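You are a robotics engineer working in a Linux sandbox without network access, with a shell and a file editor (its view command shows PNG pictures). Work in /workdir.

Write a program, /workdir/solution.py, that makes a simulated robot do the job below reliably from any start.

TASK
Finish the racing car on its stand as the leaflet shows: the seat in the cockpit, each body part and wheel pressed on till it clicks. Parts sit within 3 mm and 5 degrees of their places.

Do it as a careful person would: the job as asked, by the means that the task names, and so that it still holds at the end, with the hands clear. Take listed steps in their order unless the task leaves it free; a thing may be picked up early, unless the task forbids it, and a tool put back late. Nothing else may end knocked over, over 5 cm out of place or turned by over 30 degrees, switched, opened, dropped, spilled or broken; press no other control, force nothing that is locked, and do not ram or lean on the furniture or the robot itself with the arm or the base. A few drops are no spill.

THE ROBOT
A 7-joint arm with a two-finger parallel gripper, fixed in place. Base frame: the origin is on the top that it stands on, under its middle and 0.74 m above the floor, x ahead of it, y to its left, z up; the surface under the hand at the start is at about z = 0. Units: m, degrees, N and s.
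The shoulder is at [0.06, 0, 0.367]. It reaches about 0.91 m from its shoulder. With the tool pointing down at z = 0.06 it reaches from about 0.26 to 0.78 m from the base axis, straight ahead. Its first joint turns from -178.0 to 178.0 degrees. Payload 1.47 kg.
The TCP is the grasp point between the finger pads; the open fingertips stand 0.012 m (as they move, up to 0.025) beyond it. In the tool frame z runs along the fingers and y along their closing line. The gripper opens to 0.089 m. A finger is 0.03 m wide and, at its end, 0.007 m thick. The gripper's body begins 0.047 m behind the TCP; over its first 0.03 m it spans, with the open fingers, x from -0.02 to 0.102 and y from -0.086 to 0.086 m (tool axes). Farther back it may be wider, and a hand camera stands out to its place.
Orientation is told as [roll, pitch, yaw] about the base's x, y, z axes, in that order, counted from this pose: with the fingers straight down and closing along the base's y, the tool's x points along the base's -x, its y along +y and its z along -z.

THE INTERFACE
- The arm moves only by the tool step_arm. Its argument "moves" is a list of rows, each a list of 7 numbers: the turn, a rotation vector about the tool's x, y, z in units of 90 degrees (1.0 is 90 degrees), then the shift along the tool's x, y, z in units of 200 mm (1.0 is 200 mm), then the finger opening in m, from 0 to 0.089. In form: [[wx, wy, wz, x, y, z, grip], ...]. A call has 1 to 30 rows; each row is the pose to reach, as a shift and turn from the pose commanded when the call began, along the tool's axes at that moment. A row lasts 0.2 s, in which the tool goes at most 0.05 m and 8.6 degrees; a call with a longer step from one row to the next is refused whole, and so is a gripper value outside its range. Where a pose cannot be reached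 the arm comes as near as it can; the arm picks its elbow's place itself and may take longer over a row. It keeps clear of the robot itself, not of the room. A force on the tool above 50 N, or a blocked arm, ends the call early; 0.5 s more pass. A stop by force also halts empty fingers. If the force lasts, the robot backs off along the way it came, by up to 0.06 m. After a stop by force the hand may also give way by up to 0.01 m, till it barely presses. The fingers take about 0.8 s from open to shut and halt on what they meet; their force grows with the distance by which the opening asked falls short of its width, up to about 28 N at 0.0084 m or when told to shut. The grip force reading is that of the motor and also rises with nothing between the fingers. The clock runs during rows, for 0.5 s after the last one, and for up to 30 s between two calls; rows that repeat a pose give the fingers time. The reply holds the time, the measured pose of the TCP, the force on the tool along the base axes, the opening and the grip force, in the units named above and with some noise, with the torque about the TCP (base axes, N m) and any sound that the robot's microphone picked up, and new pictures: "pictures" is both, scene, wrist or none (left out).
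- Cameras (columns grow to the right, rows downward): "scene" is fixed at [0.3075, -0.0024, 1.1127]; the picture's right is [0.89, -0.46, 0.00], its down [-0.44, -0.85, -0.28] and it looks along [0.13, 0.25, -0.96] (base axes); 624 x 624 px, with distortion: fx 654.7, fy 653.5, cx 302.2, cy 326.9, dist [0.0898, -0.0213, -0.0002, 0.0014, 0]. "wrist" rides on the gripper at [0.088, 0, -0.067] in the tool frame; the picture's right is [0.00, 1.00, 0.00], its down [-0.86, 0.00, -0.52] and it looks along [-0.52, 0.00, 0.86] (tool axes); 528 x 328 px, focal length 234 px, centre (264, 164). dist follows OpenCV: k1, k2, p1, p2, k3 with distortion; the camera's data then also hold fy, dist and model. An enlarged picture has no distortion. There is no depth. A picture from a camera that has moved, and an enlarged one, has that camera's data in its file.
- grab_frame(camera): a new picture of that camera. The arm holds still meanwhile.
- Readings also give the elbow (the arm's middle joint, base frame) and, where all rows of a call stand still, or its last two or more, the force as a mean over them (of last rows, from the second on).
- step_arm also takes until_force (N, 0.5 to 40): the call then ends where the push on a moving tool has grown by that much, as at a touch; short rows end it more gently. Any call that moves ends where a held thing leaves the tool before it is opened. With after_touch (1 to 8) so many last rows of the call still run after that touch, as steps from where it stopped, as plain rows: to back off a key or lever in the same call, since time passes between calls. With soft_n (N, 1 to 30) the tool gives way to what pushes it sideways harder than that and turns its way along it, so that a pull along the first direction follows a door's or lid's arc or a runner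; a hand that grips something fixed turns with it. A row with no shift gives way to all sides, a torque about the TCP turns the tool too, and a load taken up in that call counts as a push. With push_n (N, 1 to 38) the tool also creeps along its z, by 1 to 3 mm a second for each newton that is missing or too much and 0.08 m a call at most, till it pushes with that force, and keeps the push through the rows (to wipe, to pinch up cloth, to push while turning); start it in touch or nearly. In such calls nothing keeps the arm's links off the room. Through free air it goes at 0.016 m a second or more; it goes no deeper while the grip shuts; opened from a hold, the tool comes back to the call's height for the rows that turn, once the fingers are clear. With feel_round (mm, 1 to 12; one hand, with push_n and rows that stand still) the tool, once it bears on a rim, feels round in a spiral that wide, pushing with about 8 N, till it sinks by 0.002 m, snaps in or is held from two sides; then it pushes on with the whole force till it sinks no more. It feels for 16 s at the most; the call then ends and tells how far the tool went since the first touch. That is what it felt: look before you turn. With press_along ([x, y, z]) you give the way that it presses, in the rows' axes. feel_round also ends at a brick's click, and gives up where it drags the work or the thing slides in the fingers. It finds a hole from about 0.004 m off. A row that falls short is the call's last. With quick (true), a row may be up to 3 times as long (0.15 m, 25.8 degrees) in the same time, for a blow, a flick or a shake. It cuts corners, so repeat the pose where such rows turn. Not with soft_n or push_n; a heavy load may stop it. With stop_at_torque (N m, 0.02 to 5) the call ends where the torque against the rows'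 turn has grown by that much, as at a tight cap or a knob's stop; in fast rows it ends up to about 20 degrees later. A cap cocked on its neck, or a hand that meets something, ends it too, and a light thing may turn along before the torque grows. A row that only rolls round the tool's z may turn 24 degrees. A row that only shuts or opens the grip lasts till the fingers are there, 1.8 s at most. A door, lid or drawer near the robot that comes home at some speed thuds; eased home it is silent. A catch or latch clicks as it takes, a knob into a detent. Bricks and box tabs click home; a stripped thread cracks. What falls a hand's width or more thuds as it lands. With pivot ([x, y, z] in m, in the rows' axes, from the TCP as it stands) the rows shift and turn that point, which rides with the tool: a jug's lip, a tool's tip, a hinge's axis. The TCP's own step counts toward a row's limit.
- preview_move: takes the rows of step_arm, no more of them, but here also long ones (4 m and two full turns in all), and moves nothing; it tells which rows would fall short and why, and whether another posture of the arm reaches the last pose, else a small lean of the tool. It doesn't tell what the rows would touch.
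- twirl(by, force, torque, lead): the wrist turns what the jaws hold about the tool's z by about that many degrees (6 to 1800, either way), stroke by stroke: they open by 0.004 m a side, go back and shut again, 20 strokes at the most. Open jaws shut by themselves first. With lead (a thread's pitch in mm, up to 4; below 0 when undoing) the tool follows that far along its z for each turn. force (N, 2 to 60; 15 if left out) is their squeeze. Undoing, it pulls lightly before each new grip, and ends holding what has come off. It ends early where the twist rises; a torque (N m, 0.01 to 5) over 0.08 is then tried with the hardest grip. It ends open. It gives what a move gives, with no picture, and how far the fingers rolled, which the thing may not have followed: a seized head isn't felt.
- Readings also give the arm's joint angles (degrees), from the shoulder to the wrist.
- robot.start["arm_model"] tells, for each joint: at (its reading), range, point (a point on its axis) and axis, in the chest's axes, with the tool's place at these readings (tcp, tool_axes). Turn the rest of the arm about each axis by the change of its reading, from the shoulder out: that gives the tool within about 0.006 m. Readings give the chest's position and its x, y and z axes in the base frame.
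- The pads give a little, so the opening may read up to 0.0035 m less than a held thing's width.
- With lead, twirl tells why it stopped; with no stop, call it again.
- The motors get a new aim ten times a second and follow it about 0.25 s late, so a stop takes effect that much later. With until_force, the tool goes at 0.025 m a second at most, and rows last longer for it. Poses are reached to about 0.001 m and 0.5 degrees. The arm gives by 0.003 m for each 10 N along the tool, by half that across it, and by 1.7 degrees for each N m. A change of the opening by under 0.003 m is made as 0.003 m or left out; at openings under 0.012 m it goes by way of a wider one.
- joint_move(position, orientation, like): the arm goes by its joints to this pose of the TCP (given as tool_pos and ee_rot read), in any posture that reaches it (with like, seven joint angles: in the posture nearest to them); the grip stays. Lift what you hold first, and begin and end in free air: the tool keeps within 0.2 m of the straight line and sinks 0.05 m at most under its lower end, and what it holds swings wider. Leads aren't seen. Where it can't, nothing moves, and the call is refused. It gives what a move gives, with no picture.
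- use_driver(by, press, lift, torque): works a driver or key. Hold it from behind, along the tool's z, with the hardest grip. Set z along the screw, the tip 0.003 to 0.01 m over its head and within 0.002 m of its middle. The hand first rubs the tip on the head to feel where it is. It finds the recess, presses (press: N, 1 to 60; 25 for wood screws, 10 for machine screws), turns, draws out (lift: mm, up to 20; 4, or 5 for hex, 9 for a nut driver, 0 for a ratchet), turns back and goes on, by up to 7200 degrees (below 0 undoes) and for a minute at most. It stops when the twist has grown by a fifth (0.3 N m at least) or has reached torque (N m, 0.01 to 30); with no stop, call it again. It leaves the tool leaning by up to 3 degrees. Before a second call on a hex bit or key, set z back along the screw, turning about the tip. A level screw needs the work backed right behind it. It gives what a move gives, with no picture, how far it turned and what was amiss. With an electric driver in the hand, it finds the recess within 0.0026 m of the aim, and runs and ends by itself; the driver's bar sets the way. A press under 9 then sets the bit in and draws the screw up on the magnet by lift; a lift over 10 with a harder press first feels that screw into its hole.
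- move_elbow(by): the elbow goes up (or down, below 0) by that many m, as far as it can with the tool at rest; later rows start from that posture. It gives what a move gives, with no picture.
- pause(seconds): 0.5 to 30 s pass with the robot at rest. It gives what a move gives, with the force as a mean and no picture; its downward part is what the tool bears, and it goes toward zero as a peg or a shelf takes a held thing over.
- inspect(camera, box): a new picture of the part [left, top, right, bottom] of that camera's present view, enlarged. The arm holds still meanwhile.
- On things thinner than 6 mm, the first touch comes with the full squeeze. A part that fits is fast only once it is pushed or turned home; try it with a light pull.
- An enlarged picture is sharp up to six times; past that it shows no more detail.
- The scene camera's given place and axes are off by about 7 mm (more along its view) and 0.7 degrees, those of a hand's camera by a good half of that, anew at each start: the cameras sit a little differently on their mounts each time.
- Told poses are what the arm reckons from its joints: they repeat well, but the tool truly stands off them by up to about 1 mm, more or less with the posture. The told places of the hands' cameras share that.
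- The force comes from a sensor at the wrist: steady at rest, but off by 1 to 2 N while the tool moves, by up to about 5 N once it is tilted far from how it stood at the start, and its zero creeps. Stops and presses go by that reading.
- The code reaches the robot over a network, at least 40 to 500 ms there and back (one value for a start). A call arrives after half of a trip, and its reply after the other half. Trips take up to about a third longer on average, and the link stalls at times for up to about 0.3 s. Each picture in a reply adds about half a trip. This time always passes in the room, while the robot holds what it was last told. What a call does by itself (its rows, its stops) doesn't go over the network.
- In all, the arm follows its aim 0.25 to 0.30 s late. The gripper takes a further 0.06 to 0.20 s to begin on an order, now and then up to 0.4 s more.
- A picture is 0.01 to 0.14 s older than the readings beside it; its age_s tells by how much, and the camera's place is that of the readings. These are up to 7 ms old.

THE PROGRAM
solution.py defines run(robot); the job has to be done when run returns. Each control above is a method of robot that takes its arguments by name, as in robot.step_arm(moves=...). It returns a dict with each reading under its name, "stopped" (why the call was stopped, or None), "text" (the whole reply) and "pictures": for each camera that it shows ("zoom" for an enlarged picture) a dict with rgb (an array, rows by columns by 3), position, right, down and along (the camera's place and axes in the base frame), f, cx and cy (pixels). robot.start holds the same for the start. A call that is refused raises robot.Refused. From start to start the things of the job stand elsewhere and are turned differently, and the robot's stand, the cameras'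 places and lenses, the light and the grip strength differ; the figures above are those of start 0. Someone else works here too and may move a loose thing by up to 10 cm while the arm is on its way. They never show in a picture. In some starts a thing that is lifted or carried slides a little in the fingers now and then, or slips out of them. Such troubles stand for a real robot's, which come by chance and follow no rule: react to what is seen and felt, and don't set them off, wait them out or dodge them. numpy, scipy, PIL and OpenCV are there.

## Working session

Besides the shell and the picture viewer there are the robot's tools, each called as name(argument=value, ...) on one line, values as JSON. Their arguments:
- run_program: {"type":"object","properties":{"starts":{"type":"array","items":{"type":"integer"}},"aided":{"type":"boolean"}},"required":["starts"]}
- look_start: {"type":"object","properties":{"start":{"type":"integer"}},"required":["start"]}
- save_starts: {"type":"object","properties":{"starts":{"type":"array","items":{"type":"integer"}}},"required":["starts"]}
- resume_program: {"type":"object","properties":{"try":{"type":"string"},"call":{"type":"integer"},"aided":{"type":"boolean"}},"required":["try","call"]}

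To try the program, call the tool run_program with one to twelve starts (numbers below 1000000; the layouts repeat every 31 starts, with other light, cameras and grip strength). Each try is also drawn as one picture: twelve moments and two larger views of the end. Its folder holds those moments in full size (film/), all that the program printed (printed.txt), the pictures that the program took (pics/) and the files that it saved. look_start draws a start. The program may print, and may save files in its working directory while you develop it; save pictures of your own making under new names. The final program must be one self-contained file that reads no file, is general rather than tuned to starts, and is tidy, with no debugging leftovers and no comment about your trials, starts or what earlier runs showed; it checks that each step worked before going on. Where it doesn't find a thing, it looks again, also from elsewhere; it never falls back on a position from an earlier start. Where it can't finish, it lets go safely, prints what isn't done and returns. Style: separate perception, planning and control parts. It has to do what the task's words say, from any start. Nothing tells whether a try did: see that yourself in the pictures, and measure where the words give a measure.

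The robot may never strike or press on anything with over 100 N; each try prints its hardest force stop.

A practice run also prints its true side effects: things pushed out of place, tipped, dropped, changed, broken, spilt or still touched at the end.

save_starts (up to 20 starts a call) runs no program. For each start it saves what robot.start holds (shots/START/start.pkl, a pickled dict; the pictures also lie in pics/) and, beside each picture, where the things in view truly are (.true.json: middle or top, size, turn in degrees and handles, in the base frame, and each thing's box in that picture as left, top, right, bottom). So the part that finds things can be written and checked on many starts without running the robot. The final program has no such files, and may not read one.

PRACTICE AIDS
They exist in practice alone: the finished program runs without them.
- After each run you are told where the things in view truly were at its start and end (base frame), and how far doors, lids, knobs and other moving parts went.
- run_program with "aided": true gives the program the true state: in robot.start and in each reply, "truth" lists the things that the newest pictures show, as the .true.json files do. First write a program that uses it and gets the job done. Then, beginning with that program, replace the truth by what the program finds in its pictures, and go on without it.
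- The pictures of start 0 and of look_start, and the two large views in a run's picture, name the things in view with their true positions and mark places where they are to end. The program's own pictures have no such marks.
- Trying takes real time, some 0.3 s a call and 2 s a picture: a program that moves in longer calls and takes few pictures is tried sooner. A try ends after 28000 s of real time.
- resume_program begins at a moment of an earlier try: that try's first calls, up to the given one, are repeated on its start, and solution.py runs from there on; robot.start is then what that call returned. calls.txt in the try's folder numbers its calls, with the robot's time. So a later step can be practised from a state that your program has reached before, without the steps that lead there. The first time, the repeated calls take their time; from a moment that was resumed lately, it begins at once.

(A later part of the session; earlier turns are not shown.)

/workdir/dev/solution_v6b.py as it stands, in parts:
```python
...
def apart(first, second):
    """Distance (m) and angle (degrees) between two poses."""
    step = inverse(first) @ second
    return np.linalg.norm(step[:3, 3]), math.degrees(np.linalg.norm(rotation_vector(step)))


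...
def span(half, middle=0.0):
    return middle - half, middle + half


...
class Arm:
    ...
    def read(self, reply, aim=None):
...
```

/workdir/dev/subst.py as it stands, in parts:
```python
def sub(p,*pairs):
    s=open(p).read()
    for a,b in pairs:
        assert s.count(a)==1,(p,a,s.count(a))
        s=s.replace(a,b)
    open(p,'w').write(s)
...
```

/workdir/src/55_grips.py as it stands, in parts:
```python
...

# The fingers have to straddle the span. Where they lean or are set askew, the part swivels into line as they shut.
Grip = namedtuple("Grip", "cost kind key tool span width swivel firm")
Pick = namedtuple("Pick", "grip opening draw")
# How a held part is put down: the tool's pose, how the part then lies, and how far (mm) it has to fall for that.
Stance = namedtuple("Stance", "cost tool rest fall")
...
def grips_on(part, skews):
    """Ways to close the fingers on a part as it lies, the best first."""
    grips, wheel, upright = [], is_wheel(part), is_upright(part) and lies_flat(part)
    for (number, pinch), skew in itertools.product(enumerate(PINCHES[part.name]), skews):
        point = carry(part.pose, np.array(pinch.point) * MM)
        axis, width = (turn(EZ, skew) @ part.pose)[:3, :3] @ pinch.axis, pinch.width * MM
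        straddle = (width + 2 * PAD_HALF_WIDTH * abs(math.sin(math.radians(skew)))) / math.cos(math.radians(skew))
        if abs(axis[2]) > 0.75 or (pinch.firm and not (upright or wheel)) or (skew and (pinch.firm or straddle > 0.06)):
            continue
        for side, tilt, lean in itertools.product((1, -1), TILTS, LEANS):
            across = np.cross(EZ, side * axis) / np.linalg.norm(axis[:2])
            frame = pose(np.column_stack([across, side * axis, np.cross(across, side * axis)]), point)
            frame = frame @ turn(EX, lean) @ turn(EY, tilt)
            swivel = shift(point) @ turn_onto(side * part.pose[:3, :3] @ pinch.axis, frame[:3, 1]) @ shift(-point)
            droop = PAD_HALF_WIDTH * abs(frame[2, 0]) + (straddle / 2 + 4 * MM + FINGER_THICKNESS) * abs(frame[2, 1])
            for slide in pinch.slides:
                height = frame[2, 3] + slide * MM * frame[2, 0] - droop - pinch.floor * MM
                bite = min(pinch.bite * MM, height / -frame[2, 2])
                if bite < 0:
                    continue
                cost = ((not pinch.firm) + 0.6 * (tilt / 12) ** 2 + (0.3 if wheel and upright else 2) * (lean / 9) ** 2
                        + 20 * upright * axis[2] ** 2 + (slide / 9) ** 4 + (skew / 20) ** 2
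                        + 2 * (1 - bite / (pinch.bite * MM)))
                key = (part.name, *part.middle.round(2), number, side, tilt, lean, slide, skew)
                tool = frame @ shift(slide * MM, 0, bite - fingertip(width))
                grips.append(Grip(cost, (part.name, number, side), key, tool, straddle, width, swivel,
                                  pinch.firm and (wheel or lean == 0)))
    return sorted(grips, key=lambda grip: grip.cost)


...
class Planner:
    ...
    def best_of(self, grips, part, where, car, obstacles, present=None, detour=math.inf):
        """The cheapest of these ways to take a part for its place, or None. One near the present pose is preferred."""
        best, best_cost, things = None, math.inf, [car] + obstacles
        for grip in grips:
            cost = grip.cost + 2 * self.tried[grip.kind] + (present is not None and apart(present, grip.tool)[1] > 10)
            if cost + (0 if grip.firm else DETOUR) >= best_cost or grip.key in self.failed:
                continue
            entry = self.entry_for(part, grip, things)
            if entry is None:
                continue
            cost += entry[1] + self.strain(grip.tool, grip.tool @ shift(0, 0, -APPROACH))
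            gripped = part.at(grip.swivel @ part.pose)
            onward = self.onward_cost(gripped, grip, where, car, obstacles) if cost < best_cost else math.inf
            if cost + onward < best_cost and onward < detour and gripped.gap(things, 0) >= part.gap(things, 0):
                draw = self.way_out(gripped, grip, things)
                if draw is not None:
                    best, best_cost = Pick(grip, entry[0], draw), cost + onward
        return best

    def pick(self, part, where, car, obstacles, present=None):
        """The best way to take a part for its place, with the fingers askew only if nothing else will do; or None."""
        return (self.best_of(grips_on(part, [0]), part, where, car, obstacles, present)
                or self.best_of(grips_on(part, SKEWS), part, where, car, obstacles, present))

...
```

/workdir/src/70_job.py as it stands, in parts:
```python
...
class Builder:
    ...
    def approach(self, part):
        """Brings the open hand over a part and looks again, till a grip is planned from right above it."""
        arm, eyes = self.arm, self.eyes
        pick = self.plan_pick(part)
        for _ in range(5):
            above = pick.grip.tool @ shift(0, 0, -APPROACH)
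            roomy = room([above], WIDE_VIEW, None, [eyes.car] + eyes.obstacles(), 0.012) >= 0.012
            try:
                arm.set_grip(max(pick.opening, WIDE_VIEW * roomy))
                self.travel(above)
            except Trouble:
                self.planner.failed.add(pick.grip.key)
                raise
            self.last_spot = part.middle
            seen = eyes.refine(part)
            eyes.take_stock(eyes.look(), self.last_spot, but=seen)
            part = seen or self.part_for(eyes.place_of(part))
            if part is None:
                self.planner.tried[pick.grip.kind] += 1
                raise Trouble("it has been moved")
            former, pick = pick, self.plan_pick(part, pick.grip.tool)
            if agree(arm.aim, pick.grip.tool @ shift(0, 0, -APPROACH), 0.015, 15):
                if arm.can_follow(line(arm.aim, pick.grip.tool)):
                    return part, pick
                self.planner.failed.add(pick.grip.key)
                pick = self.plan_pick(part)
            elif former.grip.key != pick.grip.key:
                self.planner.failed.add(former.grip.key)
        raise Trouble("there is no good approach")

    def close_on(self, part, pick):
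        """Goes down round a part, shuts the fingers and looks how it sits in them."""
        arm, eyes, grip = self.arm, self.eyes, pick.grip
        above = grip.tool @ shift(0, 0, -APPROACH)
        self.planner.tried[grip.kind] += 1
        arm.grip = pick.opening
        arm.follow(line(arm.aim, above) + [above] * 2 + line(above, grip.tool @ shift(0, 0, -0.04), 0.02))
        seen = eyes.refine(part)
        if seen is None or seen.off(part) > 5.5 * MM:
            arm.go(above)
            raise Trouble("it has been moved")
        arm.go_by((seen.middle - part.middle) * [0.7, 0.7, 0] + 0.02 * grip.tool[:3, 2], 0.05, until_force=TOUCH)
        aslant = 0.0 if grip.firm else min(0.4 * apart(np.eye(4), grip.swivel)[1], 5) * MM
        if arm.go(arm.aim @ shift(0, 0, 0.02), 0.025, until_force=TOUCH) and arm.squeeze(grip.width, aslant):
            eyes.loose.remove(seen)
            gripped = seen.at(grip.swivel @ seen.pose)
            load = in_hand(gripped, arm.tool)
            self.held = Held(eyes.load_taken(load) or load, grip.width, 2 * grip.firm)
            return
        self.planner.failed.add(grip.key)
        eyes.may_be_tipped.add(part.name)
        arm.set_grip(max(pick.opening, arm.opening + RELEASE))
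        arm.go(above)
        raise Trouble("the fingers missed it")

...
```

```bash
cd /workdir; grep -n "kind" src/*.py dev/e*.py dev/t_*.py dev/hooks.py | cut -c1-170; python3 - <<'P'
exec(open('dev/subst.py').read())
sub('src/55_grips.py',
("""# The fingers have to straddle the span. Where they lean or are set askew, the part swivels into line as they shut.
Grip = namedtuple("Grip", "cost kind key tool span width swivel firm")
""","""# The fingers have to straddle the span. Where they lean or are set askew, the part swivels into line as they shut.
# The key names this very grip; its kinds, a broad and a narrow one, count against it once they have been tried.
Grip = namedtuple("Grip", "cost kinds key tool span width swivel firm")
"""),
("""                grips.append(Grip(cost, (part.name, number, side), key, tool, straddle, width, swivel,
                                  pinch.firm and (wheel or lean == 0)))
""","""                kinds = [(part.name, number, side), (part.name, number, side, tilt, lean)]
                grips.append(Grip(cost, kinds, key, tool, straddle, width, swivel, pinch.firm and (wheel or lean == 0)))
"""),
("""            cost = grip.cost + 2 * self.tried[grip.kind] + (present is not None and apart(present, grip.tool)[1] > 10)
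""","""            cost = grip.cost + 1.5 * sum(self.tried[kind] for kind in grip.kinds)
            cost += present is not None and apart(present, grip.tool)[1] > 10
"""))
sub('src/70_job.py',
("self.planner.tried[pick.grip.kind] += 1","self.planner.tried.update(pick.grip.kinds)"),
("self.planner.tried[grip.kind] += 1","self.planner.tried.update(grip.kinds)"))
P
awk 'length>120{print FILENAME": "FNR}' src/*.py; grep -n "\.kind\b" src/*.py; dev/build.sh dev/hooks.py; cd dev; timeout 200 python3 t_plan.py 14 23 13 | cut -c1-400
```

```text
src/40_search.py:72:        shapes = [(ring, 1) for ring, kind in silhouettes(self.view, body) if stuff in (None, STUFFS[kind])]
src/55_grips.py:86:Grip = namedtuple("Grip", "cost kind key tool span width swivel firm")
src/55_grips.py:291:            cost = grip.cost + 2 * self.tried[grip.kind] + (present is not None and apart(present, grip.tool)[1] > 10)
src/70_job.py:194:                self.planner.tried[pick.grip.kind] += 1
src/70_job.py:210:        self.planner.tried[grip.kind] += 1
dev/t_why5.py:11:        num=grip.kind[1]
14 cowl:(0,-1,-12,0,0,0); left front wheel:(0,1,0,0,3,0); left rear wheel:(0,1,0,-18,0,0) [2.9s]
23 seat:(0,-1,-12,0,-6,0); pod:(4,1,-24,-9,-9,0) stage; aerofoil:(0,-1,-12,0,0,0); cone:(0,-1,-12,0,0,0); left front wheel:(0,1,-24,0,-9,0); left rear wheel:(1,1,0,18,0,0) [5.0s]
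13 pod:(2,1,0,0,0,0) stage; cowl:(0,-1,-12,0,0,0); aerofoil:(1,1,12,9,0,0) stage; cone:(3,1,-36,-9,-14,20) stage; spoiler:(0,1,12,0,0,0); left front wheel:(0,1,-12,0,-3,0) [9.0s]
```

run_program(starts=[62,63,64,65,66,67,68,69,70,71,72,73], aided=false)

```text
start 62: the program ran to its end; ended at 618 s after 404 calls; force stops 0; side effects: none; picture: runs/073_start62/film.png
truly, at the start (base frame, m): racing seat middle [0.282, 0.227, 0.018], turned 159.0 degrees; front aerofoil middle [0.491, 0.178, 0.008], turned 61.0 degrees; nose cone middle [0.704, 0.427, 0.009], turned 97.0 degrees; left side pod middle [0.39, 0.102, 0.012], turned 136.0 degrees; right side pod middle [0.493, 0.023, 0.012], turned -93.0 degrees; engine cowl middle [0.056, 0.424, 0.018], turned 122.0 degrees; tail spoiler middle [0.609, 0.129, 0.021], turned -121.0 degrees; yellow-ringed slick tyre middle [0.206, 0.325, 0.024], turned 0.0 degrees; red-ringed slick tyre middle [0.13, 0.325, 0.024], turned 0.0 degrees; yellow-ringed slick tyre middle [0.534, 0.325, 0.024], turned 0.0 degrees; red-ringed slick tyre middle [0.61, 0.325, 0.024], turned 0.0 degrees
truly, at the end (base frame, m): racing seat middle [0.37, 0.25, 0.056], turned 0.0 degrees; front aerofoil middle [0.37, 0.133, 0.041], turned 0.0 degrees; nose cone middle [0.37, 0.175, 0.059], turned 0.0 degrees; left side pod middle [0.342, 0.283, 0.046], turned 0.0 degrees; right side pod middle [0.399, 0.283, 0.046], turned 0.0 degrees; engine cowl middle [0.37, 0.322, 0.068], turned 0.0 degrees; tail spoiler middle [0.37, 0.392, 0.071], turned 0.0 degrees; yellow-ringed slick tyre middle [0.32, 0.183, 0.05], turned 90.0 degrees; red-ringed slick tyre middle [0.321, 0.359, 0.05], turned -90.0 degrees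; yellow-ringed slick tyre middle [0.421, 0.183, 0.05], turned 90.0 degrees; red-ringed slick tyre middle [0.42, 0.359, 0.05], turned 90.0 degrees; car leaflet middle [0.419, 0.538, 0.133], turned -1.0 degrees
Done: the car is finished

start 63: the program ran to its end; ended at 578 s after 417 calls; force stops 0; side effects: none; picture: runs/073_start63/film.png
truly, at the start (base frame, m): racing seat middle [0.363, 0.058, 0.018], turned 165.0 degrees; front aerofoil middle [0.114, 0.524, 0.008], turned 120.0 degrees; nose cone middle [0.577, 0.252, 0.009], turned 10.0 degrees; left side pod middle [0.286, 0.301, 0.012], turned 142.0 degrees; right side pod middle [0.508, 0.271, 0.012], turned -119.0 degrees; engine cowl middle [0.513, 0.128, 0.018], turned -24.0 degrees; tail spoiler middle [0.744, 0.202, 0.021], turned 102.0 degrees; yellow-ringed slick tyre middle [0.256, 0.375, 0.024], turned 0.0 degrees; red-ringed slick tyre middle [0.18, 0.375, 0.024], turned 0.0 degrees; yellow-ringed slick tyre middle [0.584, 0.375, 0.024], turned 0.0 degrees; red-ringed slick tyre middle [0.66, 0.375, 0.024], turned 0.0 degrees; gear spacer middle [-0.002, 0.285, 0.004], turned 0.0 degrees; thumb nut middle [-0.06, 0.285, 0.007], turned 180.0 degrees; bearing bridge middle [-0.066, 0.365, 0.006], turned 0.0 degrees
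truly, at the end (base frame, m): racing seat middle [0.42, 0.3, 0.056], turned 0.0 degrees; front aerofoil middle [0.42, 0.183, 0.041], turned 0.0 degrees; nose cone middle [0.42, 0.225, 0.059], turned 0.0 degrees; left side pod middle [0.392, 0.333, 0.046], turned 0.0 degrees; right side pod middle [0.449, 0.333, 0.046], turned 0.0 degrees; engine cowl middle [0.42, 0.372, 0.068], turned 0.0 degrees; tail spoiler middle [0.42, 0.442, 0.071], turned 0.0 degrees; yellow-ringed slick tyre middle [0.37, 0.233, 0.05], turned -90.0 degrees; red-ringed slick tyre middle [0.371, 0.409, 0.05], turned 90.0 degrees; yellow-ringed slick tyre middle [0.471, 0.233, 0.05], turned 90.0 degrees; red-ringed slick tyre middle [0.47, 0.409, 0.05], turned 90.0 degrees; car leaflet middle [0.47, 0.586, 0.133], turned 0.0 degrees; gear spacer middle [-0.002, 0.285, 0.004], turned 0.0 degrees
nose cone: it has been moved
nose cone: it has turned in the fingers
Done: the car is finished

start 64: the program ran to its end; ended at 686 s after 443 calls; force stops 0; side effects: none; picture: runs/073_start64/film.png
truly, at the start (base frame, m): racing seat middle [0.19, 0.248, 0.018], turned -37.0 degrees; front aerofoil middle [0.468, 0.084, 0.008], turned -136.0 degrees; nose cone middle [0.5, 0.296, 0.009], turned -62.0 degrees; left side pod middle [0.015, 0.461, 0.012], turned 134.0 degrees; right side pod middle [0.347, 0.178, 0.012], turned -66.0 degrees; engine cowl middle [0.462, 0.2, 0.018], turned 85.0 degrees; tail spoiler middle [0.69, 0.33, 0.021], turned 78.0 degrees; yellow-ringed slick tyre middle [0.156, 0.375, 0.024], turned 0.0 degrees; red-ringed slick tyre middle [0.08, 0.375, 0.024], turned 0.0 degrees; yellow-ringed slick tyre middle [0.484, 0.375, 0.024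], turned 0.0 degrees; red-ringed slick tyre middle [0.56, 0.375, 0.024], turned 0.0 degrees; car leaflet middle [0.325, 0.563, 0.133], turned 0.0 degrees
truly, at the end (base frame, m): racing seat middle [0.32, 0.3, 0.056], turned 0.0 degrees; front aerofoil middle [0.32, 0.183, 0.041], turned 0.0 degrees; nose cone middle [0.32, 0.225, 0.059], turned 0.0 degrees; left side pod middle [0.292, 0.333, 0.046], turned 0.0 degrees; right side pod middle [0.349, 0.333, 0.046], turned 0.0 degrees; engine cowl middle [0.32, 0.372, 0.068], turned 0.0 degrees; tail spoiler middle [0.32, 0.442, 0.071], turned 0.0 degrees; yellow-ringed slick tyre middle [0.27, 0.233, 0.05], turned 90.0 degrees; red-ringed slick tyre middle [0.271, 0.409, 0.05], turned 90.0 degrees; yellow-ringed slick tyre middle [0.371, 0.233, 0.05], turned -90.0 degrees; red-ringed slick tyre middle [0.37, 0.409, 0.05], turned 91.0 degrees; car leaflet middle [0.325, 0.563, 0.133], turned 0.0 degrees
right side pod: it has been moved
engine cowl: it has shifted in the fingers
Done: the car is finished

start 65: the program ran to its end; ended at 628 s after 397 calls; force stops 0; side effects: none; picture: runs/073_start65/film.png
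truly, at the start (base frame, m): racing seat middle [0.45, 0.298, 0.018], turned -29.0 degrees; front aerofoil middle [0.13, 0.279, 0.008], turned 94.0 degrees; nose cone middle [0.418, 0.401, 0.009], turned 25.0 degrees; left side pod middle [0.226, 0.27, 0.012], turned 155.0 degrees; right side pod middle [0.572, 0.081, 0.012], turned 53.0 degrees; engine cowl middle [0.228, 0.152, 0.018], turned -148.0 degrees; tail spoiler middle [0.629, 0.395, 0.021], turned 59.0 degrees; yellow-ringed slick tyre middle [0.156, 0.375, 0.024], turned 0.0 degrees; red-ringed slick tyre middle [0.08, 0.375, 0.024], turned 0.0 degrees; yellow-ringed slick tyre middle [0.484, 0.375, 0.024], turned 0.0 degrees; red-ringed slick tyre middle [0.56, 0.375, 0.024], turned 0.0 degrees; car leaflet middle [0.289, 0.582, 0.133], turned -1.0 degrees
truly, at the end (base frame, m): racing seat middle [0.32, 0.3, 0.056], turned 0.0 degrees; front aerofoil middle [0.32, 0.183, 0.041], turned 0.0 degrees; nose cone middle [0.32, 0.225, 0.059], turned 0.0 degrees; left side pod middle [0.292, 0.333, 0.046], turned -1.0 degrees; right side pod middle [0.349, 0.333, 0.046], turned 0.0 degrees; engine cowl middle [0.32, 0.372, 0.068], turned 0.0 degrees; tail spoiler middle [0.32, 0.442, 0.071], turned 0.0 degrees; yellow-ringed slick tyre middle [0.27, 0.233, 0.05], turned 90.0 degrees; red-ringed slick tyre middle [0.271, 0.409, 0.05], turned 90.0 degrees; yellow-ringed slick tyre middle [0.371, 0.233, 0.05], turned 90.0 degrees; red-ringed slick tyre middle [0.37, 0.409, 0.05], turned -90.0 degrees; car leaflet middle [0.289, 0.582, 0.133], turned -1.0 degrees
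right side pod: it has been moved
Done: the car is finished

start 66: the program ran to its end; ended at 621 s after 429 calls; force stops 0; side effects: none; picture: runs/073_start66/film.png
truly, at the start (base frame, m): racing seat middle [0.75, 0.161, 0.018], turned -43.0 degrees; front aerofoil middle [0.324, 0.204, 0.008], turned 60.0 degrees; nose cone middle [0.654, -0.007, 0.009], turned 24.0 degrees; left side pod middle [0.421, 0.171, 0.012], turned 125.0 degrees; right side pod middle [0.56, 0.147, 0.012], turned 89.0 degrees; engine cowl middle [0.498, 0.38, 0.018], turned 152.0 degrees; tail spoiler middle [0.659, 0.303, 0.021], turned 148.0 degrees; yellow-ringed slick tyre middle [0.256, 0.375, 0.024], turned 0.0 degrees; red-ringed slick tyre middle [0.18, 0.375, 0.024], turned 0.0 degrees; yellow-ringed slick tyre middle [0.584, 0.375, 0.024], turned 0.0 degrees; red-ringed slick tyre middle [0.66, 0.375, 0.024], turned 0.0 degrees
truly, at the end (base frame, m): racing seat middle [0.42, 0.299, 0.056], turned 0.0 degrees; front aerofoil middle [0.42, 0.183, 0.041], turned 0.0 degrees; nose cone middle [0.42, 0.225, 0.059], turned 0.0 degrees; left side pod middle [0.392, 0.333, 0.046], turned 0.0 degrees; right side pod middle [0.449, 0.333, 0.046], turned 0.0 degrees; engine cowl middle [0.42, 0.372, 0.068], turned 0.0 degrees; tail spoiler middle [0.42, 0.442, 0.071], turned 0.0 degrees; yellow-ringed slick tyre middle [0.37, 0.233, 0.05], turned -90.0 degrees; red-ringed slick tyre middle [0.371, 0.409, 0.05], turned 90.0 degrees; yellow-ringed slick tyre middle [0.471, 0.233, 0.05], turned -90.0 degrees; red-ringed slick tyre middle [0.47, 0.409, 0.05], turned 90.0 degrees; car leaflet middle [0.328, 0.575, 0.133], turned 1.0 degrees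; gear spacer middle [-0.002, 0.285, 0.004], turned 0.0 degrees
Done: the car is finished

start 67: the program ran to its end; ended at 644 s after 438 calls; force stops 1, the hardest at 50 N; side effects: none; picture: runs/073_start67/film.png
truly, at the start (base frame, m): racing seat middle [0.466, 0.04, 0.018], turned -172.0 degrees; front aerofoil middle [0.312, 0.087, 0.008], turned 86.0 degrees; nose cone middle [0.537, -0.073, 0.009], turned -135.0 degrees; left side pod middle [0.284, 0.274, 0.012], turned -154.0 degrees; right side pod middle [0.584, 0.156, 0.012], turned 165.0 degrees; engine cowl middle [0.486, 0.171, 0.018], turned 164.0 degrees; tail spoiler middle [0.666, 0.125, 0.021], turned 25.0 degrees; yellow-ringed slick tyre middle [0.206, 0.275, 0.024], turned 0.0 degrees; red-ringed slick tyre middle [0.13, 0.275, 0.024], turned 0.0 degrees; yellow-ringed slick tyre middle [0.534, 0.275, 0.024], turned 0.0 degrees; red-ringed slick tyre middle [0.61, 0.275, 0.024], turned 0.0 degrees; car leaflet middle [0.431, 0.47, 0.133], turned -1.0 degrees
truly, at the end (base frame, m): racing seat middle [0.37, 0.2, 0.056], turned 0.0 degrees; front aerofoil middle [0.37, 0.083, 0.041], turned 0.0 degrees; nose cone middle [0.37, 0.125, 0.059], turned 0.0 degrees; left side pod middle [0.342, 0.233, 0.046], turned 0.0 degrees; right side pod middle [0.398, 0.233, 0.046], turned 0.0 degrees; engine cowl middle [0.37, 0.273, 0.068], turned 0.0 degrees; tail spoiler middle [0.37, 0.343, 0.071], turned 0.0 degrees; yellow-ringed slick tyre middle [0.319, 0.133, 0.05], turned 90.0 degrees; red-ringed slick tyre middle [0.32, 0.309, 0.05], turned -90.0 degrees; yellow-ringed slick tyre middle [0.421, 0.133, 0.05], turned -90.0 degrees; red-ringed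 slick tyre middle [0.42, 0.309, 0.05], turned -90.0 degrees; car leaflet middle [0.431, 0.47, 0.133], turned -1.0 degrees
left rear wheel: it slipped out of the fingers
Done: the car is finished

start 68: the program ran to its end; ended at 801 s after 492 calls; force stops 0; side effects: none; picture: runs/073_start68/film.png
truly, at the start (base frame, m): racing seat middle [0.708, 0.329, 0.018], turned 36.0 degrees; front aerofoil middle [0.323, 0.038, 0.008], turned -57.0 degrees; nose cone middle [0.749, 0.204, 0.009], turned 27.0 degrees; left side pod middle [0.256, 0.208, 0.012], turned -88.0 degrees; right side pod middle [0.615, 0.292, 0.012], turned -171.0 degrees; engine cowl middle [0.417, 0.149, 0.018], turned -81.0 degrees; tail spoiler middle [0.518, 0.266, 0.021], turned -62.0 degrees; yellow-ringed slick tyre middle [0.206, 0.375, 0.024], turned 0.0 degrees; red-ringed slick tyre middle [0.13, 0.375, 0.024], turned 0.0 degrees; yellow-ringed slick tyre middle [0.534, 0.375, 0.024], turned 0.0 degrees; red-ringed slick tyre middle [0.61, 0.375, 0.024], turned 0.0 degrees; car leaflet middle [0.364, 0.554, 0.133], turned -3.0 degrees
truly, at the end (base frame, m): racing seat middle [0.37, 0.3, 0.056], turned 0.0 degrees; front aerofoil middle [0.37, 0.183, 0.041], turned 0.0 degrees; nose cone middle [0.37, 0.225, 0.059], turned 0.0 degrees; left side pod middle [0.342, 0.333, 0.046], turned 0.0 degrees; right side pod middle [0.399, 0.333, 0.046], turned 0.0 degrees; engine cowl middle [0.37, 0.372, 0.068], turned 0.0 degrees; tail spoiler middle [0.37, 0.442, 0.071], turned 0.0 degrees; yellow-ringed slick tyre middle [0.32, 0.233, 0.05], turned 90.0 degrees; red-ringed slick tyre middle [0.321, 0.409, 0.05], turned 94.0 degrees; yellow-ringed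 slick tyre middle [0.421, 0.233, 0.05], turned 90.0 degrees; red-ringed slick tyre middle [0.42, 0.409, 0.05], turned -90.0 degrees; car leaflet middle [0.364, 0.554, 0.133], turned -3.0 degrees; gear spacer middle [-0.052, 0.285, 0.004], turned 0.0 degrees
seat: it has shifted in the fingers
right rear wheel: it has shifted in the fingers
Done: the car is finished

start 69: the program ran to its end; ended at 537 s after 393 calls; force stops 0; side effects: none; picture: runs/073_start69/film.png
truly, at the start (base frame, m): racing seat middle [0.696, 0.266, 0.018], turned 64.0 degrees; nose cone middle [0.497, 0.204, 0.009], turned 118.0 degrees; left side pod middle [0.305, 0.046, 0.012], turned -142.0 degrees; right side pod middle [0.71, 0.084, 0.012], turned 50.0 degrees; engine cowl middle [0.065, 0.332, 0.018], turned -26.0 degrees; tail spoiler middle [0.466, 0.297, 0.021], turned -97.0 degrees; yellow-ringed slick tyre middle [0.534, 0.325, 0.024], turned 0.0 degrees; red-ringed slick tyre middle [0.61, 0.325, 0.024], turned 0.0 degrees; car leaflet middle [0.348, 0.513, 0.133], turned 1.0 degrees
truly, at the end (base frame, m): racing seat middle [0.37, 0.25, 0.056], turned 0.0 degrees; front aerofoil middle [0.37, 0.133, 0.041], turned 0.0 degrees; nose cone middle [0.37, 0.175, 0.059], turned 0.0 degrees; left side pod middle [0.342, 0.283, 0.046], turned 0.0 degrees; right side pod middle [0.398, 0.283, 0.046], turned 0.0 degrees; engine cowl middle [0.37, 0.323, 0.068], turned 0.0 degrees; tail spoiler middle [0.37, 0.392, 0.071], turned -1.0 degrees; yellow-ringed slick tyre middle [0.319, 0.183, 0.05], turned -90.0 degrees; red-ringed slick tyre middle [0.32, 0.359, 0.05], turned -90.0 degrees; yellow-ringed slick tyre middle [0.421, 0.183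, 0.05], turned -90.0 degrees; red-ringed slick tyre middle [0.42, 0.359, 0.05], turned 90.0 degrees; car leaflet middle [0.348, 0.513, 0.133], turned 1.0 degrees
Done: the car is finished

start 70: the program ran to its end; ended at 696 s after 486 calls; force stops 0; side effects: none; picture: runs/073_start70/film.png
truly, at the start (base frame, m): racing seat middle [0.528, 0.284, 0.018], turned 75.0 degrees; front aerofoil middle [0.462, 0.13, 0.008], turned 57.0 degrees; nose cone middle [0.527, 0.44, 0.009], turned 101.0 degrees; left side pod middle [0.203, 0.156, 0.012], turned 139.0 degrees; right side pod middle [0.447, 0.336, 0.012], turned 113.0 degrees; engine cowl middle [0.309, 0.027, 0.018], turned -64.0 degrees; tail spoiler middle [0.569, 0.068, 0.021], turned 30.0 degrees; yellow-ringed slick tyre middle [0.206, 0.375, 0.024], turned 0.0 degrees; yellow-ringed slick tyre middle [0.534, 0.375, 0.024], turned 0.0 degrees; red-ringed slick tyre middle [0.61, 0.375, 0.024], turned 0.0 degrees; car leaflet middle [0.38, 0.586, 0.133], turned 0.0 degrees
truly, at the end (base frame, m): racing seat middle [0.37, 0.3, 0.056], turned 0.0 degrees; front aerofoil middle [0.37, 0.183, 0.041], turned 0.0 degrees; nose cone middle [0.37, 0.225, 0.059], turned 0.0 degrees; left side pod middle [0.342, 0.333, 0.046], turned 0.0 degrees; right side pod middle [0.399, 0.333, 0.046], turned 0.0 degrees; engine cowl middle [0.37, 0.372, 0.068], turned 0.0 degrees; tail spoiler middle [0.37, 0.442, 0.071], turned 0.0 degrees; yellow-ringed slick tyre middle [0.32, 0.233, 0.05], turned -90.0 degrees; red-ringed slick tyre middle [0.321, 0.409, 0.05], turned 90.0 degrees; yellow-ringed slick tyre middle [0.421, 0.233, 0.05], turned -90.0 degrees; red-ringed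 slick tyre middle [0.42, 0.409, 0.05], turned -90.0 degrees; car leaflet middle [0.38, 0.586, 0.133], turned 0.0 degrees; gear spacer middle [-0.052, 0.285, 0.004], turned 0.0 degrees
left front wheel: it slipped out of the fingers
Done: the car is finished

start 71: the program ran to its end; ended at 602 s after 381 calls; force stops 0; side effects: none; picture: runs/073_start71/film.png
truly, at the start (base frame, m): racing seat middle [0.762, 0.185, 0.018], turned -89.0 degrees; front aerofoil middle [0.283, 0.231, 0.008], turned -20.0 degrees; nose cone middle [0.515, 0.368, 0.009], turned 31.0 degrees; left side pod middle [0.303, 0.351, 0.012], turned 177.0 degrees; right side pod middle [0.634, 0.173, 0.012], turned 143.0 degrees; engine cowl middle [0.511, 0.209, 0.018], turned 65.0 degrees; tail spoiler middle [0.695, 0.269, 0.021], turned -99.0 degrees; yellow-ringed slick tyre middle [0.256, 0.375, 0.024], turned 0.0 degrees; red-ringed slick tyre middle [0.18, 0.375, 0.024], turned 0.0 degrees; yellow-ringed slick tyre middle [0.584, 0.375, 0.024], turned 0.0 degrees; red-ringed slick tyre middle [0.66, 0.375, 0.024], turned 0.0 degrees; gear spacer middle [-0.002, 0.285, 0.004], turned 0.0 degrees; bearing bridge middle [-0.066, 0.365, 0.006], turned 0.0 degrees
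truly, at the end (base frame, m): racing seat middle [0.42, 0.299, 0.056], turned 0.0 degrees; front aerofoil middle [0.42, 0.183, 0.041], turned -1.0 degrees; nose cone middle [0.42, 0.225, 0.059], turned 0.0 degrees; left side pod middle [0.392, 0.333, 0.046], turned 0.0 degrees; right side pod middle [0.449, 0.333, 0.046], turned -1.0 degrees; engine cowl middle [0.42, 0.372, 0.068], turned 0.0 degrees; tail spoiler middle [0.42, 0.442, 0.071], turned 0.0 degrees; yellow-ringed slick tyre middle [0.37, 0.233, 0.05], turned 90.0 degrees; red-ringed slick tyre middle [0.371, 0.409, 0.05], turned -91.0 degrees; yellow-ringed slick tyre middle [0.471, 0.233, 0.05], turned 90.0 degrees; red-ringed slick tyre middle [0.47, 0.409, 0.05], turned 90.0 degrees; car leaflet middle [0.417, 0.553, 0.133], turned 4.0 degrees
Done: the car is finished

start 72: the program ran to its end; ended at 596 s after 436 calls; force stops 0; side effects: none; picture: runs/073_start72/film.png
truly, at the start (base frame, m): racing seat middle [0.59, 0.011, 0.018], turned -26.0 degrees; front aerofoil middle [0.29, 0.142, 0.008], turned 92.0 degrees; nose cone middle [0.463, 0.088, 0.009], turned -79.0 degrees; left side pod middle [0.214, 0.11, 0.012], turned -29.0 degrees; right side pod middle [0.657, 0.415, 0.012], turned 76.0 degrees; engine cowl middle [0.507, 0.22, 0.018], turned -123.0 degrees; tail spoiler middle [0.605, 0.209, 0.021], turned 71.0 degrees; yellow-ringed slick tyre middle [0.206, 0.325, 0.024], turned 0.0 degrees; red-ringed slick tyre middle [0.13, 0.325, 0.024], turned 0.0 degrees; yellow-ringed slick tyre middle [0.534, 0.325, 0.024], turned 0.0 degrees; red-ringed slick tyre middle [0.61, 0.325, 0.024], turned 0.0 degrees; car leaflet middle [0.361, 0.507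, 0.133], turned 1.0 degrees
truly, at the end (base frame, m): racing seat middle [0.37, 0.25, 0.056], turned 0.0 degrees; front aerofoil middle [0.37, 0.133, 0.041], turned 0.0 degrees; nose cone middle [0.37, 0.175, 0.059], turned 1.0 degrees; left side pod middle [0.342, 0.283, 0.046], turned 0.0 degrees; right side pod middle [0.399, 0.283, 0.046], turned 0.0 degrees; engine cowl middle [0.37, 0.322, 0.068], turned 0.0 degrees; tail spoiler middle [0.37, 0.392, 0.071], turned 0.0 degrees; yellow-ringed slick tyre middle [0.32, 0.183, 0.05], turned 90.0 degrees; red-ringed slick tyre middle [0.321, 0.359, 0.05], turned -90.0 degrees; yellow-ringed slick tyre middle [0.421, 0.183, 0.05], turned -90.0 degrees; red-ringed slick tyre middle [0.42, 0.359, 0.05], turned -90.0 degrees; car leaflet middle [0.361, 0.507, 0.133], turned 1.0 degrees
Done: the car is finished

start 73: the program ran to its end; ended at 648 s after 394 calls; force stops 0; side effects: none; picture: runs/073_start73/film.png
truly, at the start (base frame, m): racing seat middle [0.722, 0.39, 0.018], turned -114.0 degrees; front aerofoil middle [0.085, 0.273, 0.008], turned -77.0 degrees; nose cone middle [0.722, 0.273, 0.009], turned 173.0 degrees; left side pod middle [0.38, 0.124, 0.012], turned 107.0 degrees; right side pod middle [0.561, 0.122, 0.012], turned 100.0 degrees; engine cowl middle [0.203, 0.194, 0.018], turned -99.0 degrees; tail spoiler middle [0.641, 0.047, 0.021], turned 165.0 degrees; yellow-ringed slick tyre middle [0.256, 0.375, 0.024], turned 0.0 degrees; red-ringed slick tyre middle [0.18, 0.375, 0.024], turned 0.0 degrees; yellow-ringed slick tyre middle [0.584, 0.375, 0.024], turned 0.0 degrees; red-ringed slick tyre middle [0.66, 0.375, 0.024], turned 0.0 degrees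; car leaflet middle [0.478, 0.573, 0.133], turned 1.0 degrees; gear spacer middle [-0.002, 0.285, 0.004], turned 0.0 degrees; bearing bridge middle [-0.066, 0.365, 0.006], turned 0.0 degrees; thumb nut middle [-0.06, 0.285, 0.007], turned 180.0 degrees
truly, at the end (base frame, m): racing seat middle [0.42, 0.299, 0.056], turned 0.0 degrees; front aerofoil middle [0.42, 0.183, 0.041], turned 0.0 degrees; nose cone middle [0.42, 0.225, 0.059], turned 0.0 degrees; left side pod middle [0.392, 0.333, 0.046], turned 0.0 degrees; right side pod middle [0.449, 0.333, 0.046], turned 0.0 degrees; engine cowl middle [0.42, 0.372, 0.068], turned 0.0 degrees; tail spoiler middle [0.42, 0.442, 0.071], turned 0.0 degrees; yellow-ringed slick tyre middle [0.37, 0.233, 0.05], turned 90.0 degrees; red-ringed slick tyre middle [0.371, 0.409, 0.05], turned 90.0 degrees; yellow-ringed slick tyre middle [0.471, 0.233, 0.05], turned -90.0 degrees; red-ringed slick tyre middle [0.47, 0.409, 0.05], turned -90.0 degrees; car leaflet middle [0.478, 0.573, 0.133], turned 1.0 degrees; gear spacer middle [-0.002, 0.285, 0.004], turned 0.0 degrees
engine cowl: it has been moved
Done: the car is finished
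```

```bash
cd /workdir; grep -n -B7 -A4 "passed its limit" runs/073_start67/log.txt | cut -c1-330; echo; grep -E "on car|^==" runs/073_start68/log.txt | tail -8; grep -h "passed its limit" -B4 runs/0[2-6]*/log.txt | grep -E "passed|feel|push" | cut -c1-200 | tail
```

```text
62-  elbow [2.0, 23.0, 28.0, 138.0, -27.0, 24.0, -126.0] [0. 0. 0. 0. 0. 0.] t: 122.8
63-  travel -> [33.69  0.42  0.09 33.81  0.06 -0.08] j [2.0, 23.0, 28.0, 138.0, -27.0, 24.0, -126.0] call 81
64-   fit#20 load_in right pod sup 1.00 moved [-0.11  0.04  0.05 -0.01  0.   -0.2 ]
65-   fit#21 load_in right pod sup 1.00 moved [ 0.03  0.02  0.03 -0.01  0.    0.26]
66-   fit#0 car_seen_in car sup 0.69 moved [-0.5   0.05 -0.26  0.06  0.02  0.03]
67-   call 86 step_arm {'until_force': 6.0} stopped in row 12: FORCE | force: [-0.6, -0.1, 0.6] / gripper_width: 0.0568
68-  push 6.0 True [404.7 233.5  58. ]
69:   call 87 step_arm {'until_force': 26.0} stopped in row 13: the force on the tool passed its limit at 50 N (the readings are from after the stop) | force: [-1.0, -0.5, 0.9] / gripper_width: 0.0568 / heard: snap / stops so far: 1, the hardest at 50 N
70-  push 26.0 True [405.  233.6  56. ]
71-   fit#0 car_seen_in car sup 0.76 moved [-0.12  0.41 -0.34  0.02  0.   -0.05]
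72-   fit#22 part_on_car right pod sup 1.00 moved [-0.33  0.17 -0.34  0.44  0.02  0.1 ]
73-  on car True [-0.44  0.64 -0.68  0.46  0.02  0.05]

  on car True [ 0.24  0.18 -0.28 -0.   -0.05 -0.04]
== right front wheel True call 354 t 581.8
  on car True [ 0.11  0.24 -0.11  0.   -0.05 -0.01]
== left front wheel True call 383 t 626.0
  on car True [-1.    0.41 -0.1  -0.   -0.31 -0.05]
== right rear wheel True call 460 t 749.3
  on car True [ 0.6   0.09 -0.22  0.   -0.12 -0.06]
== left rear wheel True call 490 t 797.9
   call 98 step_arm {} stopped in row 1: the force on the tool passed its limit at 50 N (the readings are from after the stop) | force: [0.0, -0.2, 0.5] / mean force: [-0.2, -0.44, 2.29] / gripper_wid
  push 6.0 True [ 233.6 -301.6   61.2]
  push 26.0 True [ 233.8 -302.    59.6]
   call 106 step_arm {} stopped in row 3: the force on the tool passed its limit at 50 N (the readings are from after the stop) | force: [0.5, 0.1, 0.1] / gripper_width: 0.0624 / stops so far: 1, the 
```

```bash
cd /workdir; ls runs/073_start68/film | tail -3; python3 - <<'P'
import cv2,glob
im=cv2.imread('runs/073_start68/film.png')[600:,640:]
o=sorted(glob.glob('runs/073_start68/o*.jpg'))[-1]
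b=cv2.imread(o); b=cv2.resize(b,(640,400))
import numpy as np
cv2.imwrite('v/a.png',np.hstack([im,b]))
P
```

```text
09_647s.png
10_718s.png
11_801s.png
```

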